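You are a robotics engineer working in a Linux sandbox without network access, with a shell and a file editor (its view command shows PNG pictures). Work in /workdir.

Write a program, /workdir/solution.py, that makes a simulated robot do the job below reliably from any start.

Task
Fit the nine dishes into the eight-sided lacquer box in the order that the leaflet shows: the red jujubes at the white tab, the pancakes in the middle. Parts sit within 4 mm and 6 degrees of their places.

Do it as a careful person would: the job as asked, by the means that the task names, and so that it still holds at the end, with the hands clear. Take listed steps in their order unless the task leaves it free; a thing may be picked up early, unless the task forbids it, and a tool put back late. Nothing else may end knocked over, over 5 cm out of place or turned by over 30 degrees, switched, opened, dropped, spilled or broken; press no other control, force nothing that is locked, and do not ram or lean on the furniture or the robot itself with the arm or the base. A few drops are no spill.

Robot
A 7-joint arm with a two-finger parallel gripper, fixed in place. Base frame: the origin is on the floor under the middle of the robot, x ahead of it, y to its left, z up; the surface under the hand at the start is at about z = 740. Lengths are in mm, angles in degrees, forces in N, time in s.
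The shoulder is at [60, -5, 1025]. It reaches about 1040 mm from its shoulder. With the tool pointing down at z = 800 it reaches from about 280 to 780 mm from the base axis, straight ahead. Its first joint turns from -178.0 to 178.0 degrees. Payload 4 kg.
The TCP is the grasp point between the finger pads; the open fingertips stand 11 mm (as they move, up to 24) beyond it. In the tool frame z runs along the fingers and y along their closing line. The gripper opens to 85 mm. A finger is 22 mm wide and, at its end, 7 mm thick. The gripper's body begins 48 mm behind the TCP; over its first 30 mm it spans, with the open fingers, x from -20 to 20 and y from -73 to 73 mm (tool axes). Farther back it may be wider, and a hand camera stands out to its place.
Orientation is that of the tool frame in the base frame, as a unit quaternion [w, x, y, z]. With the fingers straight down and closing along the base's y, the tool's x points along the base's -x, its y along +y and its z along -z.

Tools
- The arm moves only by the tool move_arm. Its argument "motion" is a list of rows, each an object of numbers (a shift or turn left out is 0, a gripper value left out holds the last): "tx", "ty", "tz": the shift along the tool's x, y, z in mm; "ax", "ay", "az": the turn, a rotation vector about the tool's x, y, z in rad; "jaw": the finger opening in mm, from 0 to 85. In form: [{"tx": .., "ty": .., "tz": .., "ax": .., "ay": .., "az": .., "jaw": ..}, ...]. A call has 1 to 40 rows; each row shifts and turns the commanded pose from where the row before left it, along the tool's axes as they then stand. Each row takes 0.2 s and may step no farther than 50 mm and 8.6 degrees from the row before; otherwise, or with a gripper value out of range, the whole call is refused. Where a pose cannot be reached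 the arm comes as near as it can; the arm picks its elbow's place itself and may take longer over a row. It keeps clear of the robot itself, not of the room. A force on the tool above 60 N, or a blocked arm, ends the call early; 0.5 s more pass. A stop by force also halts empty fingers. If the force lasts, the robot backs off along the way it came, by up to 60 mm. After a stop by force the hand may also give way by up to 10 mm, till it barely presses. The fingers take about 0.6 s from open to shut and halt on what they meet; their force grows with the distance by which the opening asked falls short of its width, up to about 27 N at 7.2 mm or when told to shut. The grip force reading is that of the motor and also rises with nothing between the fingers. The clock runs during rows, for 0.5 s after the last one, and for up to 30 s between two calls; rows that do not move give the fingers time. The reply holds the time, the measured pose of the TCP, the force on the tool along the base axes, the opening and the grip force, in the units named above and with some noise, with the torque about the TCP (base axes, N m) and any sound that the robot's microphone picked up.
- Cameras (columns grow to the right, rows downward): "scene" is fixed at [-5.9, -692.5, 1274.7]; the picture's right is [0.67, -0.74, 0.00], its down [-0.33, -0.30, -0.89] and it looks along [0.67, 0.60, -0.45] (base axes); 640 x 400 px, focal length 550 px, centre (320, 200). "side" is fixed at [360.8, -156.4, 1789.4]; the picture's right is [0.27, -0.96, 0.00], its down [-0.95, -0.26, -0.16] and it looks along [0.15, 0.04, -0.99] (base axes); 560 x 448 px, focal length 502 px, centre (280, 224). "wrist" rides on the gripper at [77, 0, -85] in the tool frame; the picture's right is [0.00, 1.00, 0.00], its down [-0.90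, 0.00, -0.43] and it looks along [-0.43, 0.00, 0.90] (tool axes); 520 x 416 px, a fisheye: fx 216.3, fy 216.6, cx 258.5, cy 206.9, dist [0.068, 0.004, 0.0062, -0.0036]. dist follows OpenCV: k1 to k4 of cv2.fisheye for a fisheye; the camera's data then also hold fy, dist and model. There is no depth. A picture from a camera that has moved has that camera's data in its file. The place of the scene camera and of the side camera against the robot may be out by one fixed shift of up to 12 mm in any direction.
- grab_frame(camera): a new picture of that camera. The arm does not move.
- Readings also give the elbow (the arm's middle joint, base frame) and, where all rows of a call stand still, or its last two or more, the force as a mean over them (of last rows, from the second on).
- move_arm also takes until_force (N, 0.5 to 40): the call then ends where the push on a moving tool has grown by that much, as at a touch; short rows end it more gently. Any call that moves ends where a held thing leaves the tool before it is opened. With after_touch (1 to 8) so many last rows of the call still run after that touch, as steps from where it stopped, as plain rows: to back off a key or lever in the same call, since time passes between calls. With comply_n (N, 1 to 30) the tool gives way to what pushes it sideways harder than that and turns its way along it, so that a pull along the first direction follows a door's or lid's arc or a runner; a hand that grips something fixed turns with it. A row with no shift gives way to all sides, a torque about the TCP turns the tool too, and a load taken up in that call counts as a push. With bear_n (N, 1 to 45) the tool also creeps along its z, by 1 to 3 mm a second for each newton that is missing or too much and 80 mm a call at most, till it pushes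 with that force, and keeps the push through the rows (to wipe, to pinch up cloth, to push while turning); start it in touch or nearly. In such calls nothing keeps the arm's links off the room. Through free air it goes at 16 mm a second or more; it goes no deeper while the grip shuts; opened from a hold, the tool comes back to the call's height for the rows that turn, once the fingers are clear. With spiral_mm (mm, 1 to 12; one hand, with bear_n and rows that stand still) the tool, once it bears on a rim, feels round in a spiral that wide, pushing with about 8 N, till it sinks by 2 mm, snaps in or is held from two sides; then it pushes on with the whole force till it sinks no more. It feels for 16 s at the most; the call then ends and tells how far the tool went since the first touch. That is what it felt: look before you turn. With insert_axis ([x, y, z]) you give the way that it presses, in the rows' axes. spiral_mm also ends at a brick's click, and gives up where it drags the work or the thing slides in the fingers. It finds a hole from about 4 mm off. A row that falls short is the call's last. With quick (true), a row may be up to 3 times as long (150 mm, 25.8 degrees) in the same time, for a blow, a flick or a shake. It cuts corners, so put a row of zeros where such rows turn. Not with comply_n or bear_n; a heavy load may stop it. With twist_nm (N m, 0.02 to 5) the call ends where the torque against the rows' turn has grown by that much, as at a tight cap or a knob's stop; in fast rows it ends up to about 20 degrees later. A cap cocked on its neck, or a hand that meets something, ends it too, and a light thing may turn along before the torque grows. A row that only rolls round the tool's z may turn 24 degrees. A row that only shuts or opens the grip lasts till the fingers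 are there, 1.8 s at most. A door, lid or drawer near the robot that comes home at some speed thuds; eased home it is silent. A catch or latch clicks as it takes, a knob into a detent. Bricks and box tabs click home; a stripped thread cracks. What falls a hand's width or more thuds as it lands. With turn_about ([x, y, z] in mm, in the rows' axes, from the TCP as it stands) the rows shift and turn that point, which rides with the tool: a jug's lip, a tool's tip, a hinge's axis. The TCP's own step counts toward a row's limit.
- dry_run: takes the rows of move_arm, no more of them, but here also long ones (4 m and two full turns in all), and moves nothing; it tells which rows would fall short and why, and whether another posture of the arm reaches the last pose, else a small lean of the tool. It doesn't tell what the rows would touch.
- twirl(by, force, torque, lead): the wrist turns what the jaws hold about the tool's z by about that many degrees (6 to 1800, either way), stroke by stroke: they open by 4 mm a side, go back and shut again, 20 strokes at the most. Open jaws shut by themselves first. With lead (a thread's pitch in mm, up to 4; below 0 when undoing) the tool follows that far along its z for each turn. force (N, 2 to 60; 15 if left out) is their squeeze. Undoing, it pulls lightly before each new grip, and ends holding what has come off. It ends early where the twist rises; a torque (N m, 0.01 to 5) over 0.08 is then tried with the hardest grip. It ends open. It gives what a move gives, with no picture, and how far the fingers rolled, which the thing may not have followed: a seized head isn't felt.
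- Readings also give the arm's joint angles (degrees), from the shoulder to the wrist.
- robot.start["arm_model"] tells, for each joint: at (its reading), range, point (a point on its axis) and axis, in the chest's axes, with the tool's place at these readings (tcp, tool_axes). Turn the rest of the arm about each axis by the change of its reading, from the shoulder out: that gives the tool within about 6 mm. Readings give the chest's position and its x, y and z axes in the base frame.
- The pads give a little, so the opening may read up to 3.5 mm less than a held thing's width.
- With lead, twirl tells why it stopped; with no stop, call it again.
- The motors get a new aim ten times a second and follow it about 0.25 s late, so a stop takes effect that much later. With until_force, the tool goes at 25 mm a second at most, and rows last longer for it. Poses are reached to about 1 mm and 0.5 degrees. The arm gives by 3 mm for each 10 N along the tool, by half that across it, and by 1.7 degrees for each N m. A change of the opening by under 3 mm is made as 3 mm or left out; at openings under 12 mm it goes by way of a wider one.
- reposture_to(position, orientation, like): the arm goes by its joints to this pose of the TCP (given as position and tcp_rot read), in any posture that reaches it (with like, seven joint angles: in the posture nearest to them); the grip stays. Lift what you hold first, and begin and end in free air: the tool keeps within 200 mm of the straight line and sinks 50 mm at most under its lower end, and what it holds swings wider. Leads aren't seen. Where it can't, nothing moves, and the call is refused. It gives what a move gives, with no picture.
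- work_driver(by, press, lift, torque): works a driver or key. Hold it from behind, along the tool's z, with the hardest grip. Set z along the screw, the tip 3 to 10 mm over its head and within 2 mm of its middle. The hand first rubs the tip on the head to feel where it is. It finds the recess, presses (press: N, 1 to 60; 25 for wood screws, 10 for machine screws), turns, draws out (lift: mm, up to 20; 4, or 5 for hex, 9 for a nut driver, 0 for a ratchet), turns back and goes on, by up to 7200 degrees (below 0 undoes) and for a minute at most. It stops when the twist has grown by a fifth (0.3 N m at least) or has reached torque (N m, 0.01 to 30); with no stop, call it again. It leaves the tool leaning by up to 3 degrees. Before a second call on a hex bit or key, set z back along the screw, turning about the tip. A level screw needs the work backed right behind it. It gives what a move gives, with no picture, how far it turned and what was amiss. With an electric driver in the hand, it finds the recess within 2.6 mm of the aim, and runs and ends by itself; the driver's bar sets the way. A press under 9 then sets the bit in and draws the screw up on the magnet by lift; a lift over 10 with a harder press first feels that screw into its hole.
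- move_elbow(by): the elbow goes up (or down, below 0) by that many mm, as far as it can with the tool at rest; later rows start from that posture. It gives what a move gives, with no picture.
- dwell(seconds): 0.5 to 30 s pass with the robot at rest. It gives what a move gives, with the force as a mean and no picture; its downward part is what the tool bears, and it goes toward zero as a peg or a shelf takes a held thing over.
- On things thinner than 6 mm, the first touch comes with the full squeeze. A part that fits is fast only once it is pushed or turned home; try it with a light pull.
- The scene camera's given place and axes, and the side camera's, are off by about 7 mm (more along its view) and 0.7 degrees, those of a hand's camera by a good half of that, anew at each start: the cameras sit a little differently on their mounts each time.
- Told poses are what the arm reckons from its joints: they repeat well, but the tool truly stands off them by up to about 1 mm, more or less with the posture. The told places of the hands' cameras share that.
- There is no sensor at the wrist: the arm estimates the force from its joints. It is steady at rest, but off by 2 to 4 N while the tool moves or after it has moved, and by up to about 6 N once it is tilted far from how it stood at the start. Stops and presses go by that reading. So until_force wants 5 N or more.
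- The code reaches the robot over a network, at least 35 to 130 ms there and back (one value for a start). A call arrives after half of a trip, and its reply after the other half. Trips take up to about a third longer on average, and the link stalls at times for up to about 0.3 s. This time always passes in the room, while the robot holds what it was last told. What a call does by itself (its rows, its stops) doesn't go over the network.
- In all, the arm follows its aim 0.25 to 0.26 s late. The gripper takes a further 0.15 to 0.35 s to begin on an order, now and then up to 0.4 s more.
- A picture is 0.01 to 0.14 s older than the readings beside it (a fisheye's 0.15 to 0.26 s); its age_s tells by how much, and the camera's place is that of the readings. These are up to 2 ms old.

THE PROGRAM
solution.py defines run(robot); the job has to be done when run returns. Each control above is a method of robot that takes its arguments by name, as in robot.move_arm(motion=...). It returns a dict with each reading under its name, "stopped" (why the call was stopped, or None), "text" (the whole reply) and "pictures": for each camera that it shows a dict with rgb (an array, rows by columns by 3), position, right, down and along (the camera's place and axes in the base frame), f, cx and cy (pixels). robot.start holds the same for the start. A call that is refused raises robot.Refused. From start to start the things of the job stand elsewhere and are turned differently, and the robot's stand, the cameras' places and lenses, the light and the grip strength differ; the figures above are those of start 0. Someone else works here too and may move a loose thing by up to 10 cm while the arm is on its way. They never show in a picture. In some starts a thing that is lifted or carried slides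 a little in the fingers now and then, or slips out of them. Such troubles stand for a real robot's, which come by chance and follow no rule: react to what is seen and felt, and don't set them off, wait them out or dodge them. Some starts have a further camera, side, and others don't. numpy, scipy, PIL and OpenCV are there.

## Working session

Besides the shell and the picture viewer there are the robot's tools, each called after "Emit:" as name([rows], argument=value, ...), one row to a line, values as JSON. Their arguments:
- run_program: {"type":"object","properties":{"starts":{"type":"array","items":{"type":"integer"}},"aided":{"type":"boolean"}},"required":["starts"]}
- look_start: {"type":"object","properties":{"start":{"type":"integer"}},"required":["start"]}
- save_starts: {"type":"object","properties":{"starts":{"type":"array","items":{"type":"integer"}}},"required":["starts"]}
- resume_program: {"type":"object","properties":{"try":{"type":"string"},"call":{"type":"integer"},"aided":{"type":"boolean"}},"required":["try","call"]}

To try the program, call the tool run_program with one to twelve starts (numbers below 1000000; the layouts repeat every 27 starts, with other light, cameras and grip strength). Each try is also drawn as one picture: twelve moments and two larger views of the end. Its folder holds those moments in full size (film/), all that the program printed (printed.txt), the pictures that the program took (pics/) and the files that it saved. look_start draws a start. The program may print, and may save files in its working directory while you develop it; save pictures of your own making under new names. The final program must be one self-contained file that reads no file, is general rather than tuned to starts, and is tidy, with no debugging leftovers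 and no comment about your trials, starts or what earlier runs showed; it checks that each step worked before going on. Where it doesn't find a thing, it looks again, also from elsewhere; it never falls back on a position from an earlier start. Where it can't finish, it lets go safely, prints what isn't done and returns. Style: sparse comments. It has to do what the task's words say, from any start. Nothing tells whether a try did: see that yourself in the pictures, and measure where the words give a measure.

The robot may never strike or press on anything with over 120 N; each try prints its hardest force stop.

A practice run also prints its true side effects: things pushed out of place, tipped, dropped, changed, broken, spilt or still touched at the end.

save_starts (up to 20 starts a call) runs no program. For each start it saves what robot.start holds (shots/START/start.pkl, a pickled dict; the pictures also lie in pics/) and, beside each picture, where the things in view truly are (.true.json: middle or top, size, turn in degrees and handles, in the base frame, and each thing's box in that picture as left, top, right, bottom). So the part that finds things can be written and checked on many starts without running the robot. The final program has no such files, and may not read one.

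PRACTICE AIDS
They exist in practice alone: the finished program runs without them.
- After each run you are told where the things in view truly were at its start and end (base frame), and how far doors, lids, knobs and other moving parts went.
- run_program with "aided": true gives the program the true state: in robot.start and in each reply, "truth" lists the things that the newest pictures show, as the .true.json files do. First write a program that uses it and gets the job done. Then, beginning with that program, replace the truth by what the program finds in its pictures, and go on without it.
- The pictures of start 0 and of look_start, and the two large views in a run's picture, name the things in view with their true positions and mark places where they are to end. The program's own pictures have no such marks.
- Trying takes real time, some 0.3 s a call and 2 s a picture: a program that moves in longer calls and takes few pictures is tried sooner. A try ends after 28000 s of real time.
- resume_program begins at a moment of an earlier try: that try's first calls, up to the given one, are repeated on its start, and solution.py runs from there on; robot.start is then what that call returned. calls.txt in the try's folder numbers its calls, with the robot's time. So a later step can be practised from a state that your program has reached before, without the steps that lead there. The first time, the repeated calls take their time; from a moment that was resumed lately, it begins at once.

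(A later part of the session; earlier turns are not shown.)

View /workdir/runs/026_start133/film.png

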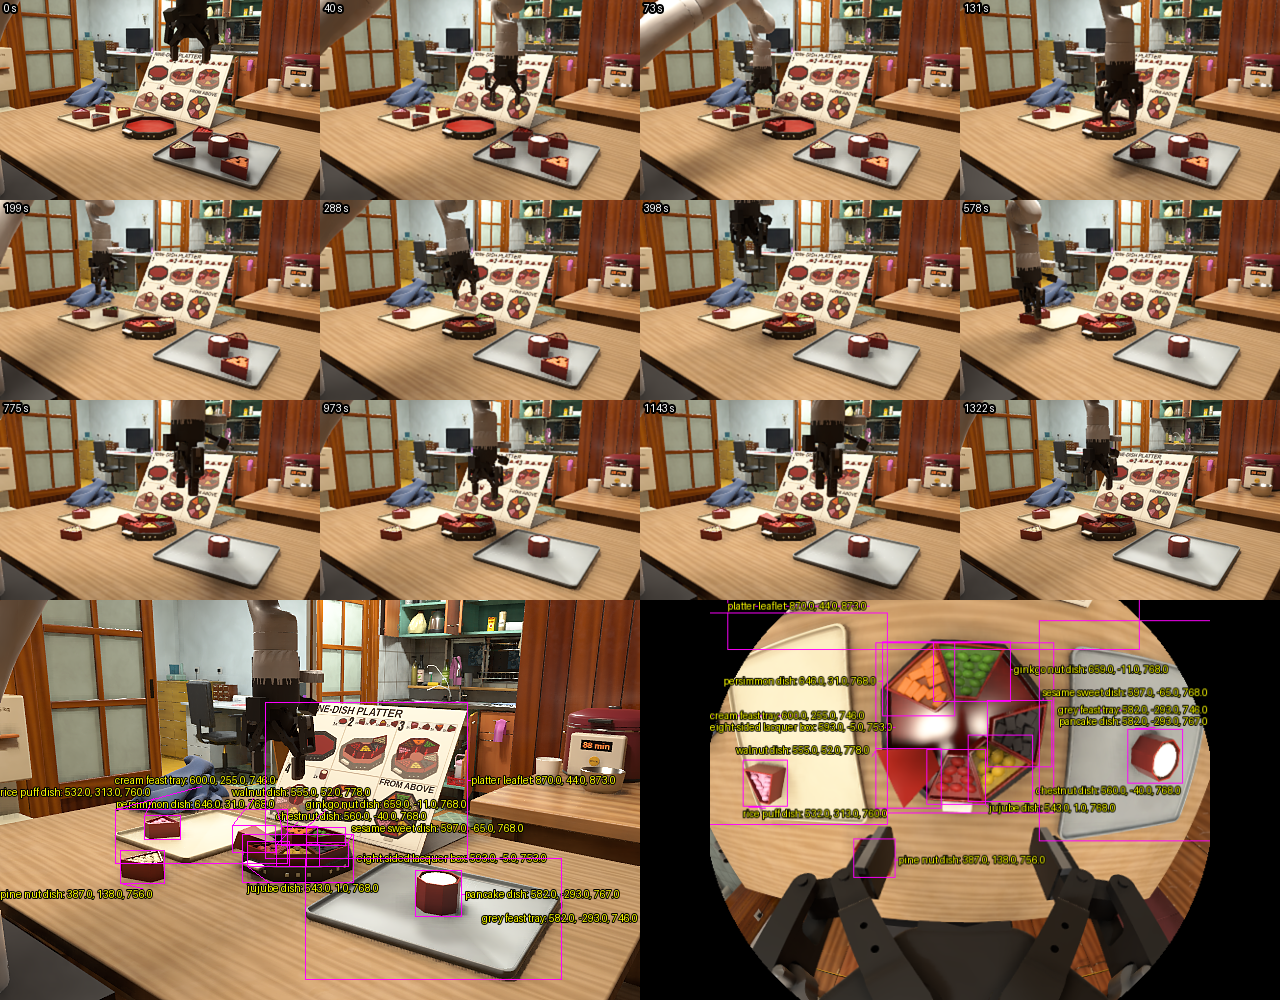

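```bash
cd /workdir && wc -l part1.py part2.py && cat part1.py
```

```text
  559 part1.py
  604 part2.py
 1163 total
"""Fits the nine dishes into the eight-sided lacquer box, guided by the wrist camera."""
from collections import namedtuple
from contextlib import suppress
from itertools import product

import cv2
import numpy as np
from scipy.fft import irfft2, rfft2
from scipy.optimize import linear_sum_assignment
from scipy.spatial.transform import Rotation

UP = np.array([0.0, 0.0, 1.0])
SHOULDER = np.array([60.0, 0.0, 1025.0])
WRIST = 309.5
CAMERA = np.array([77.0, 0.0, -85.0])
TABLE, TRAY, TRAY_RIM = 740.0, 744.0, 753.0
FOOT = 1.0
BOX_FLOOR = 12.0
RING = 59.5
HEADROOM = 28.0
HOVER = 46.0

# In the leaflet's order: anticlockwise from the white tab, the pancakes last.
# Colours are log(green), log(red / green) and log(green / blue).
FOODS = {
    "jujube": (4.10, 1.10, 0.12),
    "chestnut": (5.32, 0.16, 0.87),
    "sesame sweet": (4.39, 0.09, 0.04),
    "pine nut": (5.23, 0.10, 0.24),
    "ginkgo nut": (5.06, -0.35, 0.92),
    "persimmon": (4.93, 0.52, 0.75),
    "walnut": (4.34, 0.44, 0.45),
    "rice puff": (5.00, 0.41, -0.15),
    "pancake": (5.46, 0.03, 0.06),
}
WOOD = np.array([5.03, 0.23, 0.32])
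LACQUER = np.array([3.6, 1.05, 0.15])


def unit(v):
    return v / (np.linalg.norm(v, axis=-1, keepdims=True) + 1e-12)


def dot(a, b):
    return (a * b).sum(-1)


def wrap(angle, period=360.0):
    return (angle + period / 2) % period - period / 2


def spin(yaw):
    return Rotation.from_euler("z", yaw, degrees=True).as_matrix()


def level(point, height):
    return np.r_[point[:2], height], np.eye(3)


def octagon(apothem):
    angles = np.radians(np.arange(8) * 45 - 112.5)
    return np.c_[np.cos(angles), np.sin(angles)] * apothem / np.cos(np.pi / 8)


def finger_reach(opening):
    """How far the fingertips stand beyond the TCP."""
    return np.sqrt(57.15 ** 2 - (opening / 2 - 5.3) ** 2) - 32.6


# Kinds of edge, each with the mix of (red, green, lacquer) that rises across it.
# A FAINT edge is a dish's outline against the box's red floor; it may rise or fall.
TOP, BASE, CORNER, LIP, BRINK, FLOOR, FAINT = range(7)
CUES = np.array([(0, 0.8, -0.8)] * 3 + [(0, 0, -1.5)] + [(1, 0, 0)] * 2 + [(1.2, 0, 0)], np.float32)


class Shape:
    """An open-topped convex prism, with sample points along its edges."""

    def __init__(self, outline, height, wall, period, step, floor=None):
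        self.outline, self.height, self.wall, self.period = np.array(outline, float), height, wall, period
        count = len(self.outline)
        along = unit(np.roll(self.outline, -1, 0) - self.outline)
        self.normals = np.c_[along[:, 1], -along[:, 0], np.zeros(count)]
        self.offsets = dot(self.normals[:, :2], self.outline)
        self.radius = np.linalg.norm(self.outline, axis=1).max()
        before = np.roll(self.normals, 1, 0)
        outer = np.c_[self.outline, np.zeros(count)]
        inner = outer - wall * (before + self.normals) / (1 + dot(before, self.normals))[:, None]
        rows = []

        def edge(a, b, face, other, kind):
            for t in np.linspace(0.12, 0.88, max(2, int(np.linalg.norm(b - a) / step))):
                rows.append(np.r_[a + t * (b - a), unit(b - a), face, other, kind])

        for i, normal in enumerate(self.normals):
            side = [i, (i + 1) % count]
            edge(*outer[side] + height * UP, UP, normal, TOP)
            edge(*outer[side] + FOOT * UP, -UP, normal, BASE)
            edge(outer[i], outer[i] + height * UP, before[i], normal, CORNER)
            edge(*inner[side] + height * UP, UP, -normal, BRINK if floor else LIP)
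            if floor:
                edge(*inner[side] + floor * UP, UP, -normal, FLOOR)
        rows = np.array(rows)
        self.points, self.tangents, self.faces, self.others = np.split(rows[:, :12], 4, axis=1)
        self.kinds = rows[:, 12].astype(int)

    def outside(self, points):
        """Distance of local points beyond the outline, negative inside."""
        return (points @ self.normals.T - self.offsets).max(-1)


WEDGE = Shape([(-35.3, -28), (35.3, -28), (12.1, 28), (-12.1, 28)], 32, 3.0, 360, 4)
DRUM = Shape(octagon(29.5), 46, 2.8, 45, 4)
BOX = Shape(octagon(95.5), 26, 8.2, 45, 6, floor=BOX_FLOOR)


class Body:
    """A shape at a pose; pos is the middle of its underside."""

    def __init__(self, shape, pos, rot):
        self.shape, self.pos, self.rot = shape, np.array(pos, float), np.array(rot, float)

    def copy(self):
        return Body(self.shape, self.pos, self.rot)

    def world(self, local):
        return np.asarray(local) @ self.rot.T + self.pos

    def local(self, points):
        return (np.asarray(points) - self.pos) @ self.rot

    @property
    def top(self):
        return self.world(self.shape.height * UP)

    @property
    def centre(self):
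        return (self.pos + self.top) / 2

    @property
    def lowest(self):
        return self.world(self.shape.points)[:, 2].min()

    @property
    def highest(self):
        return self.world(self.shape.points)[:, 2].max()

    @property
    def yaw(self):
        return np.degrees(np.arctan2(self.rot[1, 0] - self.rot[0, 1], self.rot[0, 0] + self.rot[1, 1]))

    @property
    def tilt(self):
        return np.degrees(np.arccos(np.clip(self.rot[2, 2], -1, 1)))

    def turned(self, rot):
        """A copy with these axes and the same centre."""
        return Body(self.shape, self.centre - self.shape.height / 2 * rot[:, 2], rot)

    def shift(self, step, pivot):
        turn = Rotation.from_rotvec(step[3:]).as_matrix()
        self.pos, self.rot = pivot + turn @ (self.pos - pivot) + step[:3], turn @ self.rot

    def clearance(self, points):
        """How far the points stay beside the body, or a third of that above it."""
        local = self.local(points)
        beside = self.shape.outside(local)
        if self.shape is BOX:
            beside = np.maximum(beside, -beside - BOX.wall + 1)
        return np.maximum(beside, 3 * (local[:, 2] - self.shape.height)).min()

    def hides(self, eye, points, margin):
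        shape = self.shape
        start, ends = self.local(eye), self.local(points)
        normals = np.r_[shape.normals, [UP, -UP]]
        room = np.r_[shape.offsets + margin, shape.height + margin, margin] - normals @ start
        rate = (ends - start) @ normals.T
        cut = room / np.where(np.abs(rate) < 1e-9, 1e-9, rate)
        enter = np.where(rate < 0, cut, 0).max(1)
        leave = np.where(rate >= 0, cut, 1).min(1)
        hidden = enter < np.minimum(leave, 1)
        if shape is BOX:
            mouth = start + (ends - start) * cut[:, [-2]]
            hollow = (shape.outside(mouth) < -shape.wall - margin) & (shape.outside(ends) < 1 - shape.wall)
            hidden &= ~hollow
        return hidden


def gap(a, b):
    return np.linalg.norm((a.top - b.top)[:2])


def close(a, b, distance, angle):
    turn = abs(wrap(a.yaw - b.yaw, a.shape.period))
    return np.linalg.norm(a.centre - b.centre) < distance and max(turn, a.tilt) < angle


class Mount:
    """How the camera sits off its told place, and how far blur pulls outlines inward."""

    def __init__(self):
        self.offset = np.zeros(6)
        self.bleed = 0.3


class View:
    def __init__(self, picture, tool_pos, tool_rot, opening, mount):
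        self.picture, self.mount = picture, mount
        self.tool_pos, self.tool_rot, self.opening = tool_pos, tool_rot, opening
        self.rgb = picture["rgb"].astype(np.float32)
        self.log = np.log(cv2.GaussianBlur(self.rgb, (0, 0), 0.7) + 6)
        red, green, blue = cv2.split(self.rgb)
        self.cues = cv2.merge([red, green, red - green - abs(green - blue)])
        self.cues /= np.sqrt(cv2.GaussianBlur(self.rgb.mean(2), (0, 0), 12) + 20)[..., None]
        smooth = cv2.GaussianBlur(self.cues, (0, 0), 0.7)
        self.slopes = [cv2.Sobel(smooth, cv2.CV_32F, *d) / 8 for d in ((1, 0), (0, 1))]
        self.update()

    def update(self):
        told = np.array([self.picture[k] for k in ("right", "down", "along")], float).T
        self.eye = np.array(self.picture["position"], float) + told @ self.mount.offset[:3]
        self.rot = told @ Rotation.from_rotvec(self.mount.offset[3:]).as_matrix()
        self.mask = self.clear_pixels()

    def project(self, points):
        lens = self.picture
        ray = (np.asarray(points) - self.eye) @ self.rot
        off = np.hypot(ray[..., 0], ray[..., 1]) + 1e-9
        angle = np.minimum(np.arctan2(off, ray[..., 2]), 1.5)
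        scale = angle * np.polyval([*lens["dist"][::-1], 1], angle ** 2) / off
        return ray[..., :2] * scale[..., None] * (lens["f"], lens["fy"]) + (lens["cx"], lens["cy"])

    def clear_pixels(self):
        """The part of the picture that lies within the lens and is not covered by the hand."""
        rows, cols = self.rgb.shape[:2]
        mask = np.zeros((rows, cols), np.uint8)
        cv2.circle(mask, (cols // 2, rows // 2), cols // 2 - 12, 1, -1)
        mask[:4] = mask[-4:] = 0
        half, tip = self.opening / 2, finger_reach(self.opening)
        parts = [[(x, y, z) for x in (-30, 30) for y in (-40, 40) for z in (-68, -110)]]
        for side in (-1, 1):
            pad = [(11, half, tip), (11, half + 8, tip), (11, half, tip - 38), (11, half + 15, tip - 38)]
            link = [(15, half + 4, tip - 38), (15, half + 30, tip - 42), (20, 4, -80), (20, 80, -75)]
            parts += [[(s * x, side * y, z) for x, y, z in part for s in (-1, 1)] for part in (pad, link)]
        for part in parts:
            corners = np.array(part) @ self.tool_rot.T + self.tool_pos
            pixels = self.project(np.r_[corners, ((corners[:, None] + corners) / 2).reshape(-1, 3)])
            cv2.fillConvexPoly(mask, cv2.convexHull(pixels.round().astype(np.int32)), 0)
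        return cv2.erode(mask, np.ones((5, 5), np.uint8))

    def sample(self, image, pixels, order=cv2.INTER_LINEAR):
        grid = pixels.reshape(len(pixels), -1, 2).astype(np.float32)
        return cv2.remap(image, grid, None, order).reshape(pixels.shape[:-1] + image.shape[2:])

    def sees(self, points, others=()):
        seen = self.sample(self.mask, self.project(points), cv2.INTER_NEAREST) > 0
        for other in others:
            seen &= ~other.hides(self.eye, points, 2.0)
        return seen

    def grain(self, grid):
        """The edges' direction on a grid of points, as the cosine and sine of twice their angle."""
        pixels = self.project(grid)
        plan = self.sample(self.log, pixels)
        gx, gy = (cv2.Sobel(plan, cv2.CV_32F, *d) / 8 for d in ((1, 0), (0, 1)))
        xx, yy, xy = (cv2.GaussianBlur(m.sum(2), (0, 0), 0.8) for m in (gx * gx, gy * gy, gx * gy))
        return np.array([xx - yy, 2 * xy]) * self.sample(self.mask, pixels, cv2.INTER_NEAREST) / (xx + yy + 0.02)

    def colours(self, points):
        red, green, blue = np.moveaxis(self.sample(self.log, self.project(points)), -1, 0)
        return np.stack([green, red - green, green - blue], -1)


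def outline(view, body, others):
    """The body's visible edge points: their kinds, pixels, normals and pixels per mm of shift."""
    shape = body.shape
    rays = body.local(view.eye) - shape.points
    front, side = dot(unit(rays), shape.faces), dot(unit(rays), shape.others)
    kinds = shape.kinds
    keep = np.select([kinds == LIP, kinds == FLOOR], [front > 0.3, side > 0.12], front * side < 0)
    keep &= (kinds != CORNER) | (np.minimum(abs(front), abs(side)) > 0.04)
    across = np.cross(shape.tangents, rays)
    across *= np.sign(dot(across, shape.faces * (kinds < LIP)[:, None] + shape.others))[:, None]
    points, kinds = body.world(shape.points[keep]), shape.kinds[keep]
    if len(points):
        seen = view.sees(points, others)
        points, kinds, across = points[seen], kinds[seen], across[keep][seen] @ body.rot.T
    if not len(points):
        return None
    for box in (other for other in others if other.shape is BOX):
        behind = points + (points - view.eye) * (TABLE + BOX_FLOOR - points[:, 2:]) / (points[:, 2:] - view.eye[2])
        kinds[(kinds < LIP) & (BOX.outside(box.local(behind)) < -BOX.wall)] = FAINT
    pixels = view.project(points)
    jacobian = (view.project(points[:, None] + 0.1 * np.eye(3)) - pixels[:, None]) / 0.1
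    tangent = unit(np.einsum("nij,ni->nj", jacobian, shape.tangents[keep][seen] @ body.rot.T))
    normal = np.c_[-tangent[:, 1], tangent[:, 0]]
    normal *= np.sign(dot(normal, np.einsum("nij,ni->nj", jacobian, across)))[:, None]
    return points, kinds, pixels, normal, jacobian


def measure(view, body, others, reach):
    """Looks for the body's edges within reach (pixels) of where they should be."""
    found = outline(view, body, others)
    if found is None:
        return None
    points, kinds, pixels, normal, jacobian = found
    slope = np.einsum("nij,nj->ni", jacobian, normal)
    steps = np.arange(-np.ceil(reach) - 1.5, np.ceil(reach) + 1.6, 0.5)
    line = pixels[:, None] + steps[:, None] * normal[:, None]
    aside = np.c_[-normal[:, 1], normal[:, 0]][:, None]
    profile = sum(view.sample(view.cues, line + k * aside, cv2.INTER_CUBIC) for k in (-1, 0, 1)) / 3
    strength = dot(profile[:, 3:] - profile[:, :-3], CUES[kinds, None])
    strength[kinds == FAINT] = abs(strength[kinds == FAINT])
    steps = (steps[3:] + steps[:-3]) / 2
    middle = strength[:, 1:-1]
    peaks = (middle >= strength[:, :-2]) & (middle > strength[:, 2:])
    best = (middle * peaks * np.exp(-(steps[1:-1] / reach) ** 2)).argmax(1)
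    rows = np.arange(len(points))
    low, peak, high = (strength[rows, best + k] for k in range(3))
    miss = steps[best + 1] + 0.25 * (low - high) / np.minimum(low - 2 * peak + high, -1e-6)
    weight = np.clip((peak - 0.4) / 1.6, 0, 1) * peaks[rows, best]
    return points, kinds, slope, np.where(weight > 0, miss + view.mount.bleed * (kinds != LIP), 0), weight


def fit(views, group, others, spread, reaches=(5, 3, 2, 1.5, 1.5), axes=np.eye(3)):
    """Moves a rigid group of bodies onto its edges in the views.

    spread: how far it may be off along the axes (mm) and about them (degrees).
    Returns the share of its edge points that then match.
    """
    prior = 1 / (np.array(spread) * np.r_[1, 1, 1, [np.pi / 180] * 3]) ** 2
    moved, share = np.zeros(6), 0.0
    for reach in reaches:
        pivot = group[0].top
        found = [measure(view, body, [b for b in [*group, *others] if b is not body], reach)
                 for view in views for body in group]
        found = [f for f in found if f]
        if not found:
            return 0.0
        points, kinds, slope, miss, weight = (np.concatenate(column) for column in zip(*found))
        worth = np.where(kinds == LIP, 0.5, 1.0)
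        jacobian = np.c_[slope @ axes, np.cross(points - pivot, slope) @ axes]
        step = solve(jacobian, miss, weight * worth, prior, moved, reach)
        for body in group:
            body.shift(np.r_[axes @ step[:3], axes @ step[3:]], pivot)
        moved += step
        share = (abs(miss - jacobian @ step) < 1) * np.minimum(3 * weight, 1) @ worth / max(worth.sum(), 20)
    return share


def solve(jacobian, miss, weight, prior, moved, reach):
    """A robust least-squares step."""
    step = np.zeros(len(prior))
    for scale in (reach, reach / 2, reach / 3, reach / 3):
        trust = weight / (1 + ((miss - jacobian @ step) / scale) ** 2)
        weighted = jacobian.T * trust
        step = np.linalg.solve(weighted @ jacobian + np.diag(prior), weighted @ miss - prior * moved)
    return step


def spot_box(view, least=0.6):
    """The box as the view shows it, or None."""
    boxes = candidates([view], BOX, [level(view.eye, TABLE + BOX.height + z) for z in range(-15, 16, 5)], 600, 14)
    shares = [fit([view], [box], [], (8, 8, 6, 0.5, 0.5, 5)) for box in boxes]
    return boxes[np.argmax(shares)] if max(shares, default=0) > least else None


def align(views, mount):
    """A first estimate of the camera's seat, and of the box, from where each view shows the box."""
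    seen = [(view, box) for view, box in zip(views, map(spot_box, views)) if box]
    if len(seen) < 3:
        return None
    rows = np.concatenate([np.c_[np.eye(3)[:, :2], -view.rot] for view, _ in seen])
    result = np.linalg.lstsq(rows, np.concatenate([box.pos - TABLE * UP for _, box in seen]), rcond=None)[0]
    mount.offset[:3] += result[2:]
    for view in views:
        view.update()
    return Body(BOX, [*result[:2], TABLE], spin(seen[0][1].yaw))


def calibrate(views, bodies, mount, reaches=(4, 3, 2, 1.5, 1.5)):
    """Finds the camera's true seat from views of the box, on the table, and of any dishes."""
    count = 7 + 4 * len(bodies)
    spreads = [(10, 10, 0.01 if body.shape is BOX else 3, 0.2) for body in bodies]
    prior = 1 / np.r_[[4.0] * 3, [0.012] * 3, 0.3, np.ravel(spreads)] ** 2
    moved = np.zeros(count)
    for reach in reaches:
        blocks = []
        for view in views:
            for k, body in enumerate(bodies):
                found = measure(view, body, [b for b in bodies if b is not body], reach)
                if found:
                    points, kinds, slope, miss, weight = found
                    jacobian = np.zeros((len(points), count))
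                    jacobian[:, :6] = -np.c_[slope @ view.rot, np.cross(points - view.eye, slope) @ view.rot]
                    jacobian[:, 6] = -1.0 * (reach < 3) * (kinds != LIP)
                    jacobian[:, 7 + 4 * k:11 + 4 * k] = np.c_[slope, np.cross(points - body.pos, slope)[:, 2]]
                    blocks.append((jacobian, miss, weight * ((kinds < LIP) | (reach < 3))))
        jacobian, miss, weight = (np.concatenate(column) for column in zip(*blocks))
        step = solve(jacobian, miss, weight, prior, moved, reach)
        moved += step
        mount.offset += step[:6]
        mount.bleed += step[6]
        for body, change in zip(bodies, step[7:].reshape(-1, 4)):
            body.shift(np.r_[change[:3], 0, 0, change[3]], body.pos)
        for view in views:
            view.update()
    return np.mean((abs(miss - jacobian @ step) < 1) & (weight > 0))


def candidates(views, shape, planes, half, count):
    """The poses whose rim, lying in one of the planes (middle, axes), best follows the pictures' edges."""
    cell = 4.0 if shape is BOX else 2.0
    axis = np.arange(-half, half, cell)
    flat = np.stack(np.meshgrid(axis, axis, 0.0), -1)[:, :, 0]
    rim, yaws = shape.kinds == TOP, np.arange(0, shape.period, 5.0)
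    kernels = np.zeros((len(yaws), len(axis), len(axis)), np.complex64)
    for kernel, yaw in zip(kernels, yaws):
        points, normals = shape.points[rim] @ spin(yaw).T, shape.others[rim] @ spin(yaw).T
        cols, rows = np.round((normals - points)[:, :2] / cell).astype(int).T
        np.add.at(kernel, (rows, cols), (normals @ [1, 1j, 0]) ** 2 / rim.sum())
    spectra = rfft2(kernels.real), rfft2(kernels.imag)
    found = []
    for middle, axes in planes:
        grid = flat @ axes.T + middle
        maps = sum(view.grain(grid) for view in views) / len(views)
        scores = irfft2(sum(rfft2(image) * spectrum for image, spectrum in zip(maps, spectra)), maps.shape[1:])
        best = scores.max(0)
        for row, col in np.argwhere((best == cv2.dilate(best, np.ones((7, 7)))) & (best > 0.2)):
            found.append((best[row, col], grid[row, col], axes, yaws[scores[:, row, col].argmax()]))
    found.sort(key=lambda item: -item[0])
    return [Body(shape, top - shape.height * axes[:, 2], axes @ spin(yaw)) for _, top, axes, yaw in found[:count]]


def agreement(views, body, others, shifts):
    """For each shift of the body, how well the pictures' gradients follow its edges."""
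    total, count = np.zeros(len(shifts)), 0.0
    for view in views:
        found = outline(view, body, others)
        if found:
            _, kinds, pixels, normal, jacobian = found
            shifted = pixels + np.einsum("si,nij->snj", shifts, jacobian)
            gx, gy = (dot(view.sample(slope, shifted), CUES[kinds]) for slope in view.slopes)
            across, along = gx * normal[:, 0] + gy * normal[:, 1], gy * normal[:, 0] - gx * normal[:, 1]
            across = np.where(kinds == FAINT, abs(across), np.maximum(across, 0))
            total += ((across - abs(along)) / (np.hypot(gx, gy) + 0.7)).sum(1)
            count += len(kinds)
    return total / max(count, 20)


def seek(views, body, others, half, turn, spread):
    """The best pose within half (mm) and turn (degrees) of the body's, with its share of matching edges."""
    axis = np.arange(-half, half + 1, 2.0)
    shifts = np.stack(np.meshgrid(axis, axis, 0.0), -1).reshape(-1, 3)
    trials, scores = [], []
    for yaw in np.linspace(-turn, turn, 2 * int(np.ceil(turn / 7.5)) + 1):
        trial = body.turned(spin(yaw) @ body.rot)
        score = agreement(views, trial, others, shifts)
        trial.pos += shifts[score.argmax()]
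        trials.append(trial)
        scores.append(score.max())
    best = np.argsort(scores)[::-1][:3]
    return max(((fit(views, [trials[k]], others, spread, (3, 2, 1.5, 1.5)), trials[k]) for k in best),
               key=lambda result: result[0])


def food_colour(views, dish, others):
    """The median colour of the dish's contents, or None if too little of them shows."""
    shape = dish.shape
    local = np.mgrid[-30:31:3, -30:31:3, shape.height - 3:shape.height - 2].reshape(3, -1).T
    points = dish.world(local[shape.outside(local) < -8])
    colours = [colour for view in views if unit(view.eye - dish.top) @ dish.rot[:, 2] > 0.2
               for colour in view.colours(points)[view.sees(points, others)]]
    return np.median(colours, 0) if len(colours) > 0.4 * len(points) else None


def facing(views, body):
    """The views that show the body from not too flat an angle."""
    return [view for view in views if unit(view.eye - body.top)[2] > 0.6 and view.sees(body.top[None])[0]]


def find_dishes(views, known):
    """The dishes in the views besides the known bodies, each with its share of matching edges."""
    found = []
    for view in views:
        for shape, count in ((WEDGE, 14), (DRUM, 3)):
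            tried = []
            for guess in candidates([view], shape, [level(view.eye, TRAY + shape.height)], 256, count):
                sure = [dish for share, dish in found if share > 0.8] + [b for b in known if b.shape is not BOX]
                if any(gap(guess, b) < 25 for b in sure) or any(gap(guess, b) < 9 for b in tried):
                    continue
                tried.append(guess)
                share, dish = seek(facing(views, guess), guess, known, 10, shape.period / 2, (4, 4, 4, 1, 1, 6))
                if share > 0.55:
                    found.append((share, dish))
    kept = []
    for share, dish in sorted(found, key=lambda item: -item[0]):
        if all(gap(dish, other) > 35 for _, other in kept):
            kept.append((share, dish))
    return kept


def unlike(colour, wanted):
    return np.inf if colour is None else np.linalg.norm((colour - wanted) / (0.45, 0.15, 0.15))


def find_fallen(views, last, colour, others):
    """A score and a pose for the dish of this colour near its last place, at any height and lean."""
    shape, planes = last.shape, []
    for lean in np.mgrid[-42:43:14, -42:43:14, 0:1].reshape(3, -1).T:
        axes = Rotation.from_rotvec(lean, degrees=True).as_matrix()
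        if axes[2, 2] > 0.7:
            spare = 45 * np.linalg.norm(axes[:2, 2]) / axes[2, 2]
            planes += [(np.r_[last.top[:2], TABLE + shape.height + z], axes) for z in np.arange(-spare, 50 + spare, 6)]
    results = []
    for guess in candidates(views, shape, planes, 112, 600):
        if guess.lowest < TABLE - 8 or unlike(food_colour(views, guess, []), colour) > 3.5:
            continue
        share = fit(views, [guess], others, (4, 4, 5, 8, 8, 6), (4, 3, 2, 1.5, 1.5))
        results.append((share - unlike(food_colour(views, guess, others), colour) / 20, guess))
        if len(results) == 40:
            break
    return max(results, key=lambda result: result[0], default=(0, last))


def find_toppled(views, last, colour, others):
    """A score and a pose for the dish near its last place, lying on a side or leaning steeply."""
    shape = last.shape
    grid = np.mgrid[-100:101:4, -100:101:4, 0:1].reshape(3, -1).T + [*last.pos[:2], TABLE + 28]
    red = np.mean([(view.colours(grid)[:, 1] > 0.7) & view.sees(grid) for view in views], 0)
    red *= np.all([body.shape.outside(body.local(grid)) > 6 for body in others], 0)
    red = cv2.GaussianBlur(red.reshape(51, 51), (0, 0), 4)
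    if red.max() < 0.2:
        return 0, last
    spot, results = grid[red.argmax()], []
    for normal in shape.normals[:3 if shape is WEDGE else 1]:
        for tilt in (55, 72, 90, 108):
            guess = Body(shape, spot - shape.height / 2 * UP, np.eye(3))
            guess = guess.turned(Rotation.from_rotvec(tilt * np.cross(UP, normal), degrees=True).as_matrix())
            guess.pos[2] += TABLE + 2 - guess.lowest
            results.append(seek(views, guess, others, 20, 180, (4, 4, 4, 6, 6, 6)))
    share, dish = max(results, key=lambda result: result[0])
    ways = dish, dish.turned(dish.rot * (-1, 1, -1))
    faces = [food_colour(views, way, others) for way in ways]
    bare = [0 if face is None else unlike(face, colour) - unlike(face, LACQUER) for face in faces]
    return share - 0.15, ways[np.argmin(bare)]


def face_tab(views, box):
    """Turns the box's frame so that its -y side carries the white tab; False if none stands out."""
    local = np.array([(x, -104, 16) for x in (-11, 0, 11, -30, 30)], float)
    scores = []
    for k in range(8):
        points = box.world(local @ spin(45 * k).T)
        blues = [view.sample(view.log, view.project(points))[:, 2] for view in views
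                 if view.sees(points).all() and not box.hides(view.eye, points, 0).any()]
        scores.append(np.median([b[:3].min() - b[3:].max() for b in blues]) if blues else 0)
    box.rot = spin(45 * np.argmax(scores)) @ box.rot
    return max(scores) > 0.15
```

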